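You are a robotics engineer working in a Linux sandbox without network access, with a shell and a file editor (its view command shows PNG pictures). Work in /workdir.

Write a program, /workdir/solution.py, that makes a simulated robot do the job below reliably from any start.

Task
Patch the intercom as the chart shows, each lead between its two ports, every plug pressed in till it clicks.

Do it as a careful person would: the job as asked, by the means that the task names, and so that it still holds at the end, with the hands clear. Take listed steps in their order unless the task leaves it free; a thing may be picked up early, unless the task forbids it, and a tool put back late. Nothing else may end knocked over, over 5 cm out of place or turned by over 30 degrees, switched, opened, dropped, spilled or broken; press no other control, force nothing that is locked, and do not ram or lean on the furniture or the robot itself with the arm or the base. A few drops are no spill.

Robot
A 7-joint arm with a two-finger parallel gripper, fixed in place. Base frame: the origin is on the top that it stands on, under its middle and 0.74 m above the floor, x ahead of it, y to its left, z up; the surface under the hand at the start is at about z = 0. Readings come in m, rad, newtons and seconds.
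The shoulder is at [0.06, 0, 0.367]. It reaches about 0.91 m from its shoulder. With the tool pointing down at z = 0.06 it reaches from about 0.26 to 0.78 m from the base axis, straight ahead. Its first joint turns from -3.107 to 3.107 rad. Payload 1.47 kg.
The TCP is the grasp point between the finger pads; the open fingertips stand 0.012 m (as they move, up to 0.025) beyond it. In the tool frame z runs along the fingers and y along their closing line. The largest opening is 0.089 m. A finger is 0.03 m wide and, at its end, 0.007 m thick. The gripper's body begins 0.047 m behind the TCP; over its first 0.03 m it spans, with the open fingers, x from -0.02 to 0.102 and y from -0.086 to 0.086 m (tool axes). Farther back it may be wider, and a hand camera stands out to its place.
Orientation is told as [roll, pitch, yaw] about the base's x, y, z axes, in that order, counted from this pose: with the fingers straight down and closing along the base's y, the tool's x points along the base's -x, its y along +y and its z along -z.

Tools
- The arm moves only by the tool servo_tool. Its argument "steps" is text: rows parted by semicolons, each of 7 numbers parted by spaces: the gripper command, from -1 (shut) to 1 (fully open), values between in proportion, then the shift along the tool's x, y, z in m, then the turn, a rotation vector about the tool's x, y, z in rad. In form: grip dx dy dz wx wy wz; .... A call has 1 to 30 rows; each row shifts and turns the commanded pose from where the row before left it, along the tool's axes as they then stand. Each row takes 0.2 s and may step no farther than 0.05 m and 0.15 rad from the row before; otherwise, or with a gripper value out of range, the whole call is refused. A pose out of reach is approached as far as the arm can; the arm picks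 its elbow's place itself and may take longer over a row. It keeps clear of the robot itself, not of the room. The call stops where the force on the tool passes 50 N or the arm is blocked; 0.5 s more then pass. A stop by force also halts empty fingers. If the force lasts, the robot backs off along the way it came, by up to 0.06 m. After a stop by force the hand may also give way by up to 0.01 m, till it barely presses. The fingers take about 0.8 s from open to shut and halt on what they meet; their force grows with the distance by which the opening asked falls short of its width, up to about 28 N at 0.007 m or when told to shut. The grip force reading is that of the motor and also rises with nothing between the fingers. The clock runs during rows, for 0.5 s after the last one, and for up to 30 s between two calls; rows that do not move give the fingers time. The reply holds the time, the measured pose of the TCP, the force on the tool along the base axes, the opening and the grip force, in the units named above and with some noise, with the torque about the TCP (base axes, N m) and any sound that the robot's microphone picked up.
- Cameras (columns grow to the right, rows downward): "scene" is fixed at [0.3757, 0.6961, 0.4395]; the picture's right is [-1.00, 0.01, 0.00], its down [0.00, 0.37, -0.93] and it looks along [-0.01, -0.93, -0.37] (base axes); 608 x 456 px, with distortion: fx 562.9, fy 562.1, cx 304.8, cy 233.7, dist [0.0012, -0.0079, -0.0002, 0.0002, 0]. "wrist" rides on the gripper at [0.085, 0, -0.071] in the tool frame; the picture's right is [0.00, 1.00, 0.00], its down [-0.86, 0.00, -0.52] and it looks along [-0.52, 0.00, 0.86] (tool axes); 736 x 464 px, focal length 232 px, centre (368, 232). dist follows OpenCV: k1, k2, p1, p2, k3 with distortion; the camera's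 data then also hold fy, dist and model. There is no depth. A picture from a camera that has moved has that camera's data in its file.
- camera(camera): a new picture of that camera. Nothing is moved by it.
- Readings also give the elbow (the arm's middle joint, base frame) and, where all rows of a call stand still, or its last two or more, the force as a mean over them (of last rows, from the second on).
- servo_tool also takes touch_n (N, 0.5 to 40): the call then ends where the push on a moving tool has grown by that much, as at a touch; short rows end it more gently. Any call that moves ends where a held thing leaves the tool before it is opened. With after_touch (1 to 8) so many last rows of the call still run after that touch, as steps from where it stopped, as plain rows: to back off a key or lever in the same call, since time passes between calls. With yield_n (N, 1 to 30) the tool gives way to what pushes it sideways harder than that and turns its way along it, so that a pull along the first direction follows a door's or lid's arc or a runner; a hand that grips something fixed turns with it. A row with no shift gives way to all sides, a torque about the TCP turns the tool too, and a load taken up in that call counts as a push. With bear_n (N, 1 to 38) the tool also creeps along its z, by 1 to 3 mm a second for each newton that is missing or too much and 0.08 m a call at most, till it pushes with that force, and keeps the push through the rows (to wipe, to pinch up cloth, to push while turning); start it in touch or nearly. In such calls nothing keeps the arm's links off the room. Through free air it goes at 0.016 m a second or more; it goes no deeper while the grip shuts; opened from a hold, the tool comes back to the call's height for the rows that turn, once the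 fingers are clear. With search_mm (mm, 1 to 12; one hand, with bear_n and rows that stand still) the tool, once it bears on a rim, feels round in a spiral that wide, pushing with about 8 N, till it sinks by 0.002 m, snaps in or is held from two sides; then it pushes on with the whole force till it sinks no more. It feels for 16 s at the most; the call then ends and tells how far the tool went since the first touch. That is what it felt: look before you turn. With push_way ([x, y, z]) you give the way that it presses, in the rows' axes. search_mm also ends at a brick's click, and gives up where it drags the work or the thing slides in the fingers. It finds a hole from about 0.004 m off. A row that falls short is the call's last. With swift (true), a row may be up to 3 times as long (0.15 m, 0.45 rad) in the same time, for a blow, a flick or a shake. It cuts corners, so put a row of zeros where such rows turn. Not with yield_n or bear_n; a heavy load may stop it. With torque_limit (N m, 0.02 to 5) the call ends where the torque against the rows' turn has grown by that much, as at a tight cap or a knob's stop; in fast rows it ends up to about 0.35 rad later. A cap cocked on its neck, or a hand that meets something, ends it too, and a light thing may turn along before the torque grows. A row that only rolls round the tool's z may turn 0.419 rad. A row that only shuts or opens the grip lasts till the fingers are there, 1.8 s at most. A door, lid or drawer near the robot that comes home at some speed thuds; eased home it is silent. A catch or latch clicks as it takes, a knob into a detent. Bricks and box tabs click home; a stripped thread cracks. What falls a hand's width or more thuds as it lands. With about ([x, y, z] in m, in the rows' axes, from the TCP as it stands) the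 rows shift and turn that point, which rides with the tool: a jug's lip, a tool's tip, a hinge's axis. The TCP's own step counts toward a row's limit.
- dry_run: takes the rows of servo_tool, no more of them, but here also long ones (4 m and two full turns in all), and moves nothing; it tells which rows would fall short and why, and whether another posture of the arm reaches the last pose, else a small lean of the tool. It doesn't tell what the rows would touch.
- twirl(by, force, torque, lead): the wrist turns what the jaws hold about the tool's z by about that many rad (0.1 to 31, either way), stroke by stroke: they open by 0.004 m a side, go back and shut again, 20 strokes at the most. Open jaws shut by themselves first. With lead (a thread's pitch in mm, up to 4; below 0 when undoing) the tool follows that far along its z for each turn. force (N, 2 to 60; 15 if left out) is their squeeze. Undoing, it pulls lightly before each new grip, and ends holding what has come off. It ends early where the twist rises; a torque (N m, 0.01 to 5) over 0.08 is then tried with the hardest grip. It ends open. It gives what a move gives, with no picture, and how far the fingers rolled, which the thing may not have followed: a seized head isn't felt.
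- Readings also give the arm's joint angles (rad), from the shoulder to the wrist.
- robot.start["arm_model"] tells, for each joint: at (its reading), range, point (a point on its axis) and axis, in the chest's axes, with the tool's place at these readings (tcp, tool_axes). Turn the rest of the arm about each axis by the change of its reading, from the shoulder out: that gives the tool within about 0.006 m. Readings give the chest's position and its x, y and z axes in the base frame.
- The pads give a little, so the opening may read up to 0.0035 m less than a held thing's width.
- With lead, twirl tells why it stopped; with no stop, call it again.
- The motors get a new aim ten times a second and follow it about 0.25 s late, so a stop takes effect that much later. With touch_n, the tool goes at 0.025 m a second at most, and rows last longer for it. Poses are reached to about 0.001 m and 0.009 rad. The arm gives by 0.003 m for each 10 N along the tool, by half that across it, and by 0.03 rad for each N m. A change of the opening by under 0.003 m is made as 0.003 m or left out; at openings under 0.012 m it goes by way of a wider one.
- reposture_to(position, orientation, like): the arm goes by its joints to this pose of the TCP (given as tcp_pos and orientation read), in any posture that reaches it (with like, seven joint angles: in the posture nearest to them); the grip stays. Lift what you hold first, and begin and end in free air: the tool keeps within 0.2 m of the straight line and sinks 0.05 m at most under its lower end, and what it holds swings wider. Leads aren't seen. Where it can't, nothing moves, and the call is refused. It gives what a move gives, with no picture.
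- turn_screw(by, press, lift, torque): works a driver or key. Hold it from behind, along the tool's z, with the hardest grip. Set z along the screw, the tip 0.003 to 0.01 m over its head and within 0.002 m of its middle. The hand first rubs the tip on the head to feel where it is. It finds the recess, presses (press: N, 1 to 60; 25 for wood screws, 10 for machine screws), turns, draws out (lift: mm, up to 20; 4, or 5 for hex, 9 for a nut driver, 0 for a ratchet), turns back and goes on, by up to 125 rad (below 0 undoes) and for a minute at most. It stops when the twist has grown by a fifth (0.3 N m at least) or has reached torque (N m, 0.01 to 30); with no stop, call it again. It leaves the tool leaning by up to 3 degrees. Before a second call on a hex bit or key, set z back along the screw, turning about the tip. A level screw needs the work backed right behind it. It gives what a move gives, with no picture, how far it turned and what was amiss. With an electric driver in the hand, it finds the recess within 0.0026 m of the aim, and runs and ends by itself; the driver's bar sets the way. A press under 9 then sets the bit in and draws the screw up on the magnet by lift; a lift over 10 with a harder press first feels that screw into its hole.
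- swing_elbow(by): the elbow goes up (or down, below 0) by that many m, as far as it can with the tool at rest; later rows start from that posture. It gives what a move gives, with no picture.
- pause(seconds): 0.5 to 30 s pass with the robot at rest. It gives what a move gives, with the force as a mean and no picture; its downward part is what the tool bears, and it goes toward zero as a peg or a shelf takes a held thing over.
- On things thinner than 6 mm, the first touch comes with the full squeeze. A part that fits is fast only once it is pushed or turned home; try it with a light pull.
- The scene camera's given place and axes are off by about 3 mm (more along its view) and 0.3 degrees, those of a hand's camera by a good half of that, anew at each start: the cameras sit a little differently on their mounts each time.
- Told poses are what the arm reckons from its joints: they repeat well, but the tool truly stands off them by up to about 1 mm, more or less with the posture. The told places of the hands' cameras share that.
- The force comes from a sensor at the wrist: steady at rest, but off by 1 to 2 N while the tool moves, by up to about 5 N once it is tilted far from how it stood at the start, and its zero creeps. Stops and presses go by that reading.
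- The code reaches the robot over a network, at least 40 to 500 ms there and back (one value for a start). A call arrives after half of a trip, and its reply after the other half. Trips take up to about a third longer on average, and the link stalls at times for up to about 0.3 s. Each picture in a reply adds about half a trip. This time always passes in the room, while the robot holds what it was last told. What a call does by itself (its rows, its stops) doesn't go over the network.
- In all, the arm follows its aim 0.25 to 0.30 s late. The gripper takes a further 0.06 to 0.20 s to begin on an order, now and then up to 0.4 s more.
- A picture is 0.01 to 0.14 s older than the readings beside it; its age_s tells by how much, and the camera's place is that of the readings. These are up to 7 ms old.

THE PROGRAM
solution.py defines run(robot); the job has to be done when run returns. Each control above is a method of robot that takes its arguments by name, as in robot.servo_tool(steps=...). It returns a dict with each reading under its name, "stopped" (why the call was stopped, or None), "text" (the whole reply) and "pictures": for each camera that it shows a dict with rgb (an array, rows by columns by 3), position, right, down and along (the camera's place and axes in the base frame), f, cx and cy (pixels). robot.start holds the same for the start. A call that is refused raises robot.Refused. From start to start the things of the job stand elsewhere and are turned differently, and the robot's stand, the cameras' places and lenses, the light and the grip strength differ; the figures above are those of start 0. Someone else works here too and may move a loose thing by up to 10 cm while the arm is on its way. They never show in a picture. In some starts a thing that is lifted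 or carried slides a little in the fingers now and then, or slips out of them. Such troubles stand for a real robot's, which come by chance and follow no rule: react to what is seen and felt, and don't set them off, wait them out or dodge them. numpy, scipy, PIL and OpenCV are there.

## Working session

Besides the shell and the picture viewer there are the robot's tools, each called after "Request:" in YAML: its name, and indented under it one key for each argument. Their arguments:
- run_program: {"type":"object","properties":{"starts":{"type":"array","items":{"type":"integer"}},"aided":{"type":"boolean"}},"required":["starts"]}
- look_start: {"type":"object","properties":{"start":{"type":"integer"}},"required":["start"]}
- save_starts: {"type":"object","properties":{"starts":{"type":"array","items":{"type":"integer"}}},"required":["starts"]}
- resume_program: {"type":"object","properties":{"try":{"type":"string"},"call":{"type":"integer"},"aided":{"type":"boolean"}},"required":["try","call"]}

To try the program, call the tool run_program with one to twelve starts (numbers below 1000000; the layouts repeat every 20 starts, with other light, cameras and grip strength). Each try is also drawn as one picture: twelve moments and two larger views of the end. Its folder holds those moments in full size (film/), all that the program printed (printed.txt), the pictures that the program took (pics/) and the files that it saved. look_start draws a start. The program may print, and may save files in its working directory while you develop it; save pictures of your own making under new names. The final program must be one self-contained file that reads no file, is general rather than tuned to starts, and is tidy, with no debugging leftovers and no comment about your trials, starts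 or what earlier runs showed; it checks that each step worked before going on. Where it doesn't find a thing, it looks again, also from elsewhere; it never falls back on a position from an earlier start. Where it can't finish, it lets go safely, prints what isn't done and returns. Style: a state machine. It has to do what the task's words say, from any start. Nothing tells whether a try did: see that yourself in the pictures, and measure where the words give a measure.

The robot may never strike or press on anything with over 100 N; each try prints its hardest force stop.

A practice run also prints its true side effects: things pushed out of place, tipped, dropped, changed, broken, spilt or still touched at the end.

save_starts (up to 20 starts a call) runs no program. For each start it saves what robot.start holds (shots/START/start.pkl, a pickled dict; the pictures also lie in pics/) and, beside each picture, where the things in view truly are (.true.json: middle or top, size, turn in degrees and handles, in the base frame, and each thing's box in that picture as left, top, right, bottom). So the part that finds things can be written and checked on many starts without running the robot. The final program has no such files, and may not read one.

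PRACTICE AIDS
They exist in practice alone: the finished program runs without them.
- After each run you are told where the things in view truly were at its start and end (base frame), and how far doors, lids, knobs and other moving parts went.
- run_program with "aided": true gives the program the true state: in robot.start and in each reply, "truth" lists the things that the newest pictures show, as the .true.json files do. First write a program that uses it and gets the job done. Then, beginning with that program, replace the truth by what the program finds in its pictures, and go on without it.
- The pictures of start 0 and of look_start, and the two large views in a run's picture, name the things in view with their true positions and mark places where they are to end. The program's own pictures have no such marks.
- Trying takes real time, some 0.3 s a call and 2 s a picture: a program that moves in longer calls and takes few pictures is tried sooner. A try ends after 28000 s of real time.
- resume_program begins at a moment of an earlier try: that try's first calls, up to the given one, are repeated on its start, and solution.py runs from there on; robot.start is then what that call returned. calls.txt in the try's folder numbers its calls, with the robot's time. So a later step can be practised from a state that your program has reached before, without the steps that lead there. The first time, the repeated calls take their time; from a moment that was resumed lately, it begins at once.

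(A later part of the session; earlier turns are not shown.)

```bash
cd /workdir && cat src/i_job.py
```

```text
# ------------------------------------------------------------------------------------------- the job

HOVER = 0.03
SUNK = 0.0055
RAISED = 0.003
UNPLUGGING_FORCE = 16
OVER_LOOPS = LOOPS[2] + 0.03


class State(enum.Enum):
    FIND_BOXES = enum.auto()
    MEASURE_BOXES = enum.auto()
    READ_CHART = enum.auto()
    CHOOSE = enum.auto()
    FIND_PLUG = enum.auto()
    FIND_CABLE = enum.auto()
    UNPLUG = enum.auto()
    GRASP = enum.auto()
    MOVE_LEAD = enum.auto()
    STAND_UP = enum.auto()
    BRING = enum.auto()
    FEEL_LID = enum.auto()
    SWEEP = enum.auto()
    PRESS = enum.auto()
    SHOVE = enum.auto()
    RELEASE = enum.auto()
    PUT_DOWN = enum.auto()
    INSPECT = enum.auto()
    FIRM = enum.auto()
    RECHECK = enum.auto()
    DONE = enum.auto()


class Job(Pilot):
    """The state machine: each state is the method of its name, and returns the next state."""

    PATIENCE = 20
    TIME_LIMIT = 11000

    def __init__(self, robot):
        super().__init__(robot)
        self.visits = collections.Counter()
        self.survey = []
        self.wiring = {}
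        self.one_way = set()
        self.last_seen = {}
        self.attempts = collections.Counter()
        self.tried = collections.defaultdict(list)
        self.laid = collections.defaultdict(list)
        self.snags = collections.Counter()
        self.unplugged = collections.Counter()
        self.pops_looked_into = 0
        self.firmed, self.bad_sides = set(), collections.defaultdict(list)
        self.misfits, self.redone = collections.Counter(), collections.Counter()
        self.colour = self.port = self.taken = self.grip = self.load = None
        self.plugs, self.plug_views, self.grasps = [], [], []
        self.seating_axes = self.sweep_way = self.lid_view = None
        self.touched = []
        self.rounds = collections.Counter()
        self.mishaps = collections.Counter()

    def work(self):
        state = State.FIND_BOXES
        while state is not State.DONE:
            self.visits[state] += 1
            self.rounds[state] += 1
            state = getattr(self, state.name.lower())()

    def open_ports(self):
        return {key: colour for key, colour in self.wiring.items() if key not in self.site.seated}

    def ports_to_try(self):
        """The open ports whose leads have not been given up."""
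        in_time = self.arm.reply["time"] < self.TIME_LIMIT and self.visits[State.INSPECT] < 20
        return {key: colour for key, colour in self.open_ports().items() if in_time and self.attempts[colour] < self.PATIENCE}

    def port_point(self, key=None):
        box, index = key or self.port
        return self.site.boxes[box].ports[index]

    def other_end(self):
        """The port in which the present lead's other plug is home, if it is."""
        return next((key for key, colour in self.site.seated.items() if colour == self.colour), None)

    def anchor(self):
        return None if self.other_end() is None else self.port_point(self.other_end())

    def reopen(self, key):
        """Counts a port as open again, with its plug to be looked for there."""
        self.last_seen[self.site.seated.pop(key)] = [self.port_point(key)]

    def holding(self):
        return self.arm.opening > 0.0115

    # ---- getting to know the site

    def find_boxes(self):
        rings = ((-66, -22, 22, 66), (-88, -44, 0, 44, 88), (-55, -11, 33, 77))
        if self.visits[State.FIND_BOXES] > len(rings):
            return State.DONE
        self.survey += self.overview(rings[self.visits[State.FIND_BOXES] - 1])
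        boxes = find_boxes(self.survey) if self.survey else None
        if boxes is None:
            return State.FIND_BOXES
        lid = boxes[0].point(grid([0.012, 0.02], np.linspace(-0.12, 0.12, 20), [0.015]))
        self.white = np.median(np.vstack([view.sample(view.rgb, lid[None])[0][view.pick(view.clear, lid) > 0] for view in self.survey]), 0)
        for view in self.survey:
            view.sort_colours(self.white)
        chart = find_chart(self.survey, boxes[1])
        if chart is None:
            return State.FIND_BOXES
        self.site.boxes, self.site.chart = boxes, chart
        self.arm.jaws(LOOKING_OPENING)
        return State.MEASURE_BOXES

    def measure_boxes(self):
        site, side = self.site, np.sign(self.arm.position[1]) or 1
        middle, facing = site.between_boxes() + 0.04 * UP, site.boxes[0].pose[2]
        views = [self.look(middle, 0.23, 0.09, yaw=facing + side * angle, toward=UP) for angle in (1.57, 0, -1.57, -2.9)]
        views = [view for view in views if view is not None]
        result = survey_boxes(views, site.boxes) if len(views) > 1 else None
        self.survey += views
        if result is None:
            return State.FIND_BOXES
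        site.boxes, self.mount = result
        for view in self.survey:
            view.remount(self.mount)
        return State.READ_CHART

    def read_chart(self):
        site, visit = self.site, self.visits[State.READ_CHART]
        if visit > 1:
            left = (0.03, 0.15, -0.09, 0.03)[visit % 4]
            target = placed(site.chart[None], [on_chart(left, 0.11)])[0, 0]
            view = self.look(target, 0.3, 0.1, yaw=site.chart[2] + (2.6, -2.6, 1.57, -1.57)[visit % 4],
                             toward=unit(UP - 0.7 * heading(site.chart[2])))
            self.survey += [view] * (view is not None)
        chart = find_chart(self.survey, site.boxes[1])
        wiring = None if chart is None else read_chart(self.survey, chart, site.boxes)
        if wiring is None:
            return State.READ_CHART if visit < 9 else State.DONE
        site.chart = chart
        self.wiring = {(box, port): colour for colour, ports in wiring.items() for box, port in enumerate(ports)}
        self.one_way = {key for key in self.wiring if not seatings(site, key, Grip((0.006, GRIP_DEPTH), 0, False, 1))}
        for colour in wiring:
            self.last_seen[colour] = plug_spots(self.survey, colour, site)[:1]
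        self.views.extend(self.survey[:4])
        self.survey = []
        return State.CHOOSE

    # ---- getting hold of a plug

    def choose(self):
        """Takes the port to fill next.

        A begun lead is finished first. Those on the robot's side of the boxes, where its hand has least room, come
        before the others, and on each side the nearest. A lead begins at an awkward port if it has one, else at the nearer one."""
        site, left = self.site, self.ports_to_try()
        if not left or self.arm.pops > self.pops_looked_into:
            return State.INSPECT
        middle, row = site.between_boxes(), site.boxes[0].axes[:, 1]
        aside = {colour: next(((spot - middle) @ row for spot in self.last_seen[colour]), 0.6) for colour in left.values()}

        def lead_cost(colour):
            far_side = aside[colour] * ((site.chain.foot - middle) @ row) < 0
            return abs(aside[colour]) + far_side + 4 * (self.attempts[colour] // 10) - 3 * (colour in site.seated.values())

        def port_cost(key):
            way = (self.last_seen[self.colour] or [middle])[0] - self.port_point(key)
            return abs(way @ row) + 0.3 * np.linalg.norm(way) - (key in self.one_way)

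        self.colour = min(aside, key=lead_cost)
        self.port = min((key for key in left if left[key] == self.colour), key=port_cost)
        self.attempts[self.colour] += 1
        for record in (self.rounds, self.mishaps, self.touched):
            record.clear()
        stuck = self.attempts[self.colour] % 7 == 0 and self.other_end() is not None and self.unplugged[self.colour] < 2
        return State.UNPLUG if stuck else State.FIND_PLUG

    def likely_spots(self):
        """Places where the lead's loose plugs may be, from ever wider looks."""
        site, colour, anchor = self.site, self.colour, self.anchor()
        middle, row = site.between_boxes(), site.boxes[0].axes[:, 1]
        for spot in self.last_seen[colour]:
            view = self.look(spot, 0.3, 0.08)
            yield from sorted(plug_spots([view], colour, site)[:3] if view else [], key=lambda seen: np.linalg.norm(seen - spot))
        for target in (middle + 0.2 * row, middle, middle - 0.2 * row) if anchor is not None else ():
            view = self.look(target, 0.33, 0.12)
            yield from plug_spots([view], colour, site)[:2] if view else []
        for view in self.overview((-80, -40, 0, 40, 80)):
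            yield from plug_spots([view], colour, site)[:2]

    def locate_plugs(self):
        """The lead's loose plugs at the first likely spot that has any, and the views taken there.

        One that was last seen at its port is first looked for standing in it."""
        site, colour, anchor, port = self.site, self.colour, self.anchor(), self.port_point()
        if self.attempts[colour] % 2 and any(np.linalg.norm((spot - port)[:2]) < 0.012 for spot in self.last_seen[colour]):
            views = self.look_round(port + 0.015 * UP, 4)
            plug = standing_plug(views, colour, site, self.port, 0.3)
            if plug is not None:
                return [plug], views
        visited = []
        for spot in self.likely_spots():
            if all(np.linalg.norm(spot - earlier) > 0.04 for earlier in visited) and (anchor is None or np.linalg.norm(spot - anchor) < 0.45):
                visited.append(spot)
                views = [self.views[-1]]
                for count in (2, 1, 1):
                    views += self.look_round(spot, count, views)
                    for first in range(max(len(views) - 1, 1)):
                        plugs = find_plugs(views[first:], colour, site, spot)
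                        if plugs:
                            self.last_seen[colour] = [plugs[0].middle]
                            return plugs, views[first:]
                    if not any(np.linalg.norm(other - spot) < 0.08 for other in plug_spots(views[-3:], colour, site)):
                        break
        self.last_seen[colour] = visited[:1]
        return [], []

    def find_plug(self):
        """Finds a loose plug of the lead, and decides whether it can be taken as it lies."""
        site, colour = self.site, self.colour
        plugs, self.plug_views = self.locate_plugs()
        if not plugs:
            return State.CHOOSE
        found = clutter(self.plug_views, site, plugs, plugs[0].middle, 0.1, 0.1)
        self.plugs = [plug for plug in plugs if np.linalg.norm(plug.tip - self.port_point() + 0.007 * UP) < 0.009] or plugs
        self.grasps = [option for plug in self.plugs
                       for option in self.rated(plug, plug_grasps(site, self.port, plug, *split(found, colour, plug)))]
        return State.GRASP if any(cost < DETOUR_COST + 0.5 for cost, _ in self.grasps) else State.FIND_CABLE

    def find_cable(self):
        """Traces the cable of a plug that is hard to get at, for places to draw it out by."""
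        site, colour = self.site, self.colour
        middle = (self.plugs[0].middle - 0.07 * self.plugs[0].nose) * [1, 1, 0] + 0.045 * UP
        views = self.plug_views[-3:] + self.look_round(middle, 4, half_size=0.1, distance=0.25)
        found = clutter(views, site, self.plugs, middle, 0.15, 0.19)
        for plug in self.plugs:
            self.grasps += self.rated(plug, cable_grasps(site, colour, plug, *split(found, colour, plug)))
        return State.GRASP if self.grasps else State.CHOOSE

    def unplug(self):
        """Pulls out the first plug of a lead whose second one cannot be got at, to draw the lead clear and begin anew."""
        site, key, nothing = self.site, self.other_end(), np.zeros((0, 3))
        self.unplugged[self.colour] += 1
        self.reopen(key)
        plug = seated_plug(site, key)
        self.grasps = list(self.rated(plug, plug_grasps(site, key, plug, nothing, nothing)))
        return State.GRASP if self.grasps else State.FIND_PLUG

    def rated(self, plug, options):
        """Grasps for a plug, the dearer for each one at the same spot that has come to nothing."""
        for cost, grasp in options:
            grasp.plug = plug
            yield cost + 1.3 * sum(np.linalg.norm(grasp.spot - earlier) < 0.012 for earlier in self.tried[self.colour]), grasp

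    def still_there(self, plug):
        view = self.picture()
        across = np.linalg.svd(unit(plug.middle - view.position)[None])[2][1:]
        seen = plug_seen([view], self.colour, self.site, lambda shift: Plug(plug.origin + shift @ across, plug.axes), np.zeros((1, 2)))
        return seen is not None and np.linalg.norm(seen.origin - plug.origin) < 0.004

    def grasp(self):
        """Shuts the fingers by the first of the planned grasps that the hand gets to, and tells by their opening what they hold."""
        arm, options = self.arm, sorted(self.grasps, key=lambda option: option[0])[:12]
        grasp = next((grasp for cost, grasp in options if cost < options[0][0] + 1 and self.travel(grasp.hover)), None)
        self.tried[self.colour].append((grasp or options[0][1]).spot)
        if grasp is None or grasp.grip is not None and not self.still_there(grasp.plug):
            return State.CHOOSE
        arm.set_jaws(grasp.opening)
        arm.follow([grasp.near, (grasp.pose[0] - grasp.deeper * UP, grasp.pose[1])], step=0.004, touch_n=5)
        short, self.taken = (grasp.pose[0] - arm.position) @ arm.axes, grasp
        if np.linalg.norm(short) < 0.007:
            calm = arm.jaws(0)
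            if grasp.grip is not None and calm and self.holding() and arm.opening < 0.0225:
                self.grip = grasp.grip.moved(short)
                self.load = self.grip.plug()
                lifted = self.lift(UNPLUGGING_FORCE if grasp.plug.nose[2] < -0.9 else SNAG_FORCE)
                if not lifted or self.rounds[State.UNPLUG] or self.grip.pivot[1] > SHALLOWEST_GRIP:
                    return State.MOVE_LEAD
                return State.STAND_UP
            if grasp.grip is None and 0.001 < arm.opening < 0.0225:
                side = np.copysign(1, grasp.toward @ arm.axes[:, 0])
                self.load = Grip((0, GRIP_DEPTH - 0.003), side * np.pi / 2, True, side).plug()
                self.lift(SNAG_FORCE)
                return State.MOVE_LEAD
            arm.jaws(grasp.opening)
        arm.follow([(arm.aim[0] - 0.004 * arm.axes[:, 2], arm.aim[1])])
        arm.follow([grasp.near, grasp.hover], touch_n=SNAG_FORCE)
        arm.jaws(LOOKING_OPENING)
        return State.CHOOSE

    def lift(self, tug):
        """Raises what has just been grasped a little, with a force of up to `tug`; true if it came."""
        self.arm.shift(0.003 * UP)
        return self.arm.shift(0.015 * UP, step=0.005, touch_n=tug)

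    def move_lead(self):
        """Takes a plug that cannot be stood up as it is held, or its cable, to open table."""
        self.lay(self.load, self.taken.trailing, whole_lead=self.rounds[State.UNPLUG] > 0)
        return State.FIND_PLUG if self.rounds[State.MOVE_LEAD] + self.rounds[State.UNPLUG] < 2 else State.CHOOSE

    # ---- with something in the fingers
< truncated lines 304-378 >
...ouched), 5))
        index = self.carry_to([(position + 0.03 * UP, axes) for position, axes in (place.pose(grip, -0.01) for place in places)])
        if index is None or not self.holding():
            return State.PUT_DOWN
        place, idle = places[index], arm.rest()
        self.touched.append(place.spot)
        if self.touch_wall(place, idle):
            self.turn_on_wall(place, goal, idle)
        away, axes = arm.position - 0.008 * place.inward, arm.aim[1]
        arm.follow([(away, axes), (away, axes), (away + 0.02 * UP, axes)], step=0.01)
        return State.STAND_UP

    def touch_wall(self, place, idle):
        """Brings the nose lightly to the wall and corrects the grip by where that is felt; true if it is about as expected."""
        arm, grip = self.arm, self.grip
        if not arm.follow([place.pose(grip, -0.009)], step=0.005, touch_n=4):
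            return False
        arm.follow([place.pose(grip, 0.012)], step=0.002, touch_n=2.5)
        for _ in range(4):
            if (idle - arm.rest()) @ place.inward > 1.5:
                early = -place.beyond(grip, arm.position, arm.axes)
                if abs(early) > 0.004 * self.rounds[State.STAND_UP]:
                    break
                sideways = abs((arm.axes @ grip.plug().nose) @ place.inward)
                self.grip = grip.moved(np.interp(sideways, (0.6, 0.9), (0.6, 1)) * early * place.inward @ arm.axes)
                self.grip = self.grip.at(place.slant_felt(self.grip, arm.position, arm.axes))
                return True
            arm.shift(0.0015 * place.inward)
        return False

    def turn_on_wall(self, place, goal, idle):
        """Loads the nose against the wall, then leads the hand round it; the arm's give is carried along."""
        arm, first = self.arm, place.side * (self.grip.slant - goal)
        load = np.interp(abs((arm.axes @ self.grip.plug().nose) @ place.inward), (0.7, 0.9), (8, 15))
        for _ in range(20):
            left, push = place.side * (self.grip.slant - goal), (idle - arm.force) @ place.inward
            if left < 0.025 or push > 30:
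                break
            give = (arm.aim[0] - arm.position) @ place.inward
            if push < load and left > first - 0.06:
                pose = place.pose(self.grip, give + min(0.004, 0.025 * left))
            else:
                pose = place.pose(self.grip.at(goal + place.side * max(left - 0.25, 0.25 * left - 0.01)), give)
            if not arm.follow([pose], step=0.003, touch_n=15) or (idle - arm.force) @ place.inward < 1.5:
                break
            self.grip = self.grip.at(place.slant_felt(self.grip, arm.position, arm.axes))
            if left - 0.01 < place.side * (self.grip.slant - goal) < 0.06:
                break

    def tip_at(self, point, axes=None):
        """The tool's pose at which the held plug's tip is at a point."""
        axes = self.seating_axes if axes is None else axes
        return point - axes @ self.grip.plug().tip, axes

    def bring(self):
        """Carries the upright plug to just over its port."""
        arm, grip = self.arm, self.grip
        options = []
        for slant, yaw in seatings(self.site, self.port, grip, grip.slant + np.array([0, 0.04, -0.04, 0.08, -0.08])):
            pose = self.tip_at(self.port_point() + HOVER * UP, pointing_down(yaw, slant))
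            options.append((8 * abs(slant - grip.slant) + 0.1 * abs(arm.chain.roll(*pose) - arm.angles[6]), pose))
        goals = [pose for _, pose in sorted(options, key=lambda option: option[0])[:4]]
        index = self.carry_to(goals) if self.rounds[State.BRING] <= 3 else None
        if index is None:
            return State.PUT_DOWN
        self.seating_axes = goals[index][1]
        return State.FEEL_LID

    def room_along(self, way, reach):
        """Whether the hand has room with the plug's tip on the lid, that far along a way from the port."""
        return self.site.clearance(*stacked([self.tip_at(self.port_point() + reach * way)]), hand_cloud(0.016))[0] > -0.002

    def feel_lid(self):
        """Sets the plug on the lid beside the port, where no cable shows, and so learns how it sits in the fingers."""
        arm, site, port = self.arm, self.site, self.port_point()
        hover = self.tip_at(port + HOVER * UP)
        arm.follow([at_height(arm.aim, hover[0][2]), hover], step=0.01)
        if not self.holding() or self.rounds[State.FEEL_LID] > 12 or self.rounds[State.PRESS] > 4 or self.mishaps["missed"] > 2:
            return State.PUT_DOWN
        view = self.lid_view = self.picture()
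        held = self.grip.plug().carried(arm.position, arm.axes).block
        view.blank(view.coloured, Block(held.middle, held.axes, held.half + 0.004))
        if self.mishaps["crowded"]:
            view.coloured -= np.minimum(view.coloured, view.colour[self.colour])
        ways = np.array([heading(site.boxes[self.port[0]].pose[2] + angle) for angle in np.arange(8) * np.pi / 4])
        costs = [0.3 * sum(np.linalg.norm(port - 0.016 * way - spot) < 0.014 for spot in self.touched[-3:])
                 + 9 * (not self.room_along(way, -0.016)) + 0.2 * (not self.room_along(way, 0.02)) for way in ways]
        self.sweep_way = ways[np.argmin(busy([view], site, port - 0.016 * ways, 0.018) + costs)]
        start = port - 0.016 * self.sweep_way
        self.touched.append(start)
        if arm.follow([self.tip_at(start + HOVER * UP), self.tip_at(start + 0.012 * UP)], step=0.005, touch_n=4):
            if arm.follow([self.tip_at(start - 0.014 * UP)], step=0.002, touch_n=3):
                return State.PUT_DOWN
        slide = (arm.position + arm.axes @ self.grip.plug().tip - port)[2]
        self.grip = self.grip.slid(slide)
        if slide > 0.003:
            return State.FEEL_LID
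        if self.grip.pivot[1] < DEEPEST_GRIP:
            return State.PUT_DOWN
        if self.mishaps["missed"]:
            seen = fit_held(view, self.colour, [self.grip.at(self.grip.slant + change) for change in np.arange(-0.6, 0.61, 0.02)])
            if seen is not None and abs(seen.slant - self.grip.slant) > 0.14:
                self.grip = seen
                return State.STAND_UP
        return State.SWEEP

    def sweep(self):
        """Slides the plug over the lid to its port; where a cable lies near, it first pushes that well away."""
        arm, port, way = self.arm, self.port_point(), self.sweep_way
        crowded = busy([self.lid_view], self.site, port[None], 0.014)[0] > 0
        reach = next((reach for reach in (0.028, 0.02, 0.012) if self.room_along(way, reach)), 0)
        arm.follow([self.tip_at(port - 0.016 * way + 0.0002 * UP)] * 2)
        if crowded or self.mishaps["jammed"]:
            arm.follow([self.tip_at(port + reach * way + 0.0002 * UP)], step=0.004, touch_n=4)
            self.mishaps["crowded"] += crowded
            if crowded and self.mishaps["crowded"] < 3:
                return State.FEEL_LID
        return State.PRESS if arm.follow([self.tip_at(port + 0.0002 * UP)], step=0.004, touch_n=4) else State.FEEL_LID

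    def press(self):
        """Sinks the nose into the port and pushes till it clicks, giving way to side forces and to the moment of a tilt."""
        arm, mouth, throat = self.arm, self.tip_at(self.port_point()), self.port_point() - 0.003 * UP
        idle, idle_torque, clicks = arm.rest(), arm.torque, arm.clicks
        arm.follow([at_height(mouth, mouth[0][2] - 0.016)], step=0.002, touch_n=7)
        if mouth[0][2] - arm.position[2] < SUNK:
            arm.bear_down(12, search_mm=4)
        if arm.clicks == clicks and (mouth[0][2] - arm.position[2] < SUNK or not self.holding()):
            self.mishaps["missed"] += 1
            return State.FEEL_LID
        for step in range(24):
            (position, axes), force = arm.aim, arm.force - idle
            if arm.clicks > clicks or mouth[0][2] - arm.position[2] > 0.0155 or force[2] > 34:
                break
            moment = (arm.torque - idle_torque - np.cross(throat - arm.position, force)) @ axes
            swing = turn(axes @ np.clip(moment * [0.05, 0.5, 0.05], -0.04, 0.04))
            swung = throat + swing @ (position - throat), swing @ axes
            if self.site.clearance(*stacked([swung]), hand_cloud(0.016))[0] > -0.005 and np.linalg.norm(turn_between(mouth[1], swung[1])) < 0.33:
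                position, axes = swung
            down = 0.0018 if np.linalg.norm(force[:2]) < 4.5 and (force[2] < 23 or step > 12) else 0.0003
            arm.follow([(position + np.clip(0.0006 * force, -0.002, 0.002) * [1, 1, 0] - down * UP, axes)] * 4)
        if arm.clicks > clicks:
            return State.RELEASE
        self.mishaps["jammed"] += 1
        return State.SHOVE if self.mishaps["jammed"] % 2 == 0 else State.FEEL_LID

    def shove(self):
        """Lets go of a plug that stands in its port but slips in the fingers, and pushes it home by its shoulders."""
        arm, port, axes = self.arm, self.port_point(), self.seating_axes
        clicks, tips = arm.clicks, axes @ [self.grip.pivot[0], 0, FINGER_REACH]
        arm.follow([(arm.position, arm.aim[1])] * 2)
        arm.jaws(0.024)
        arm.follow([(port + 0.04 * UP - tips, axes)], step=0.005)
        arm.jaws(0.009)
        arm.follow([(port + 0.012 * UP - tips, axes)], step=0.001, touch_n=34)
        if arm.clicks > clicks:
            return State.RELEASE
        arm.follow([(port + 0.04 * UP - tips, axes)], step=0.005)
        arm.jaws(0.026)
        self.grip = self.grip.moved((GRIP_DEPTH - self.grip.pivot[1]) * UP)
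        arm.follow([self.tip_at(port - 0.008 * UP)], step=0.004, touch_n=5)
        arm.jaws(0)
        return State.FEEL_LID

    def release(self):
        """Lets go of the plug that has clicked, and reckons where the lead's other end has been dragged."""
        arm, colour, port = self.arm, self.colour, self.port_point()
        self.site.seated[self.port] = colour
        for record in (self.firmed, self.bad_sides, self.misfits):
            record.clear()
        for record in (self.attempts, self.tried, self.laid, self.snags):
            record.pop(colour, None)
        self.last_seen[colour] = [(port + (spot - port) * min(1, 0.26 / np.linalg.norm(spot - port))) * [1, 1, 0]
                                  for spot in self.last_seen[colour]]
        arm.follow([(arm.position, arm.aim[1])] * 2)
        self.let_go()
        return State.CHOOSE

    def put_down(self):
        if self.holding():
            self.lay(self.grip.plug())
        else:
            self.last_seen[self.colour] = [self.arm.position * [1, 1, 0]]
            self.let_go()
        return State.CHOOSE

    # ---- checking the work

    def rise_seen(self, views, key):
        """How far the views show a plug that has clicked to stand out of its port; None if it is not there."""
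        plug = standing_plug(views, self.site.seated[key], self.site, key)
        return None if plug is None else (plug.tip - seated_plug(self.site, key).tip)[2]

    def inspect(self):
        """Looks whether all the plugs that have clicked are still in their ports."""
        arm, site = self.arm, self.site
        if arm.pops > self.pops_looked_into:
            self.firmed.clear()
        self.pops_looked_into = arm.pops
        views = self.plug_views = self.look_round(site.between_boxes() + 0.06 * UP, 4, half_size=0.07)
        self.climb(0.28)
        for key in list(site.seated) if views else ():
            rise = self.rise_seen(views, key)
            if rise is None or rise > 0.006:
                self.reopen(key)
            elif rise > RAISED and self.misfits[key] < 2:
                self.misfits[key] += 1
                self.firmed.discard(key)
        if self.ports_to_try() or arm.pops > self.pops_looked_into:
            return State.CHOOSE
        return State.FIRM if views and site.seated.keys() - self.firmed else State.DONE

    def firm(self):
        """Presses a plug once more on its shoulder, as a tug on its cable may have drawn it part of the way out.

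        The fingers are shut for this, so that no cable gets between them. If one catches all the same, the round begins anew."""
        site, left = self.site, sorted(self.site.seated.keys() - self.firmed)
        if not left or self.arm.pops > self.pops_looked_into:
            return State.INSPECT
        key = self.port = left[0]
        shrugs, plug, bad = self.shrugs, seated_plug(site, key), self.bad_sides[key]
        cables = np.vstack(split(clutter(self.plug_views, site, [plug], plug.middle, 0.045, 0.16), site.seated[key], plug))
        options = sorted(shoulder_presses(site, key, cables),
                         key=lambda option: option[0] + 2 * sum(np.linalg.norm(option[1].spot - spot) < 0.005 for spot in bad))
        press = next((press for _, press in options[:16] if self.travel(at_height(press.pose, OVER_LOOPS))), None)
        if press is None:
            return State.RECHECK
        rise = self.bear_on(press.pose, len(bad) > 2)
        home = rise is not None and -0.003 < rise < 0.001
        self.misfits[key] += rise is not None and not home
        self.climb(OVER_LOOPS)
        if self.shrugs > shrugs and self.visits[State.FIRM] < 40:
            self.firmed.clear()
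        elif home:
            self.firmed.add(key)
        if key not in self.firmed:
            bad.append(press.spot)
        return State.FIRM if home or len(bad) < 6 else State.RECHECK

    def bear_on(self, pose, regardless):
        """Comes down with the shut fingers to a pose and pushes there; how far above it they stop, or None if a cable kept them off."""
        arm, level = self.arm, pose[0][2]
        arm.jaws(0)
        if arm.opening > 0.002:
            arm.jaws(LOOKING_OPENING)
            return None
        if arm.follow([at_height(pose, level + 0.014)], step=0.005, touch_n=4):
            arm.follow([at_height(pose, level - 0.003)], step=0.002, touch_n=4)
        if arm.position[2] > level + (0.016 if regardless else 0.007):
            return None
        arm.follow([at_height(pose, level - 0.008)], step=0.001, touch_n=22)
        return arm.position[2] - level

    def recheck(self):
        """Decides on a plug whose shoulder was not felt at its right height: it is put in anew if it felt or looks too high."""
        key = self.port
        rise = self.rise_seen(self.look_round(self.port_point() + 0.015 * UP, 4), key)
        if self.redone[key] < 2 and (self.misfits[key] > 1 or rise is not None and rise > RAISED):
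            self.redone[key] += 1
            self.reopen(key)
            return State.CHOOSE
        self.firmed.add(key)
        return State.FIRM


def run(robot):
    job = Job(robot)
    job.work()
    for (box, port), colour in job.open_ports().items():
        print(f"Not done: the {colour} lead is not in port {port + 1} (from the left) of the {job.site.boxes[box].name} box.")
    if not job.wiring:
        print("Not done: the boxes or the chart could not be made out, so nothing was patched.")
```

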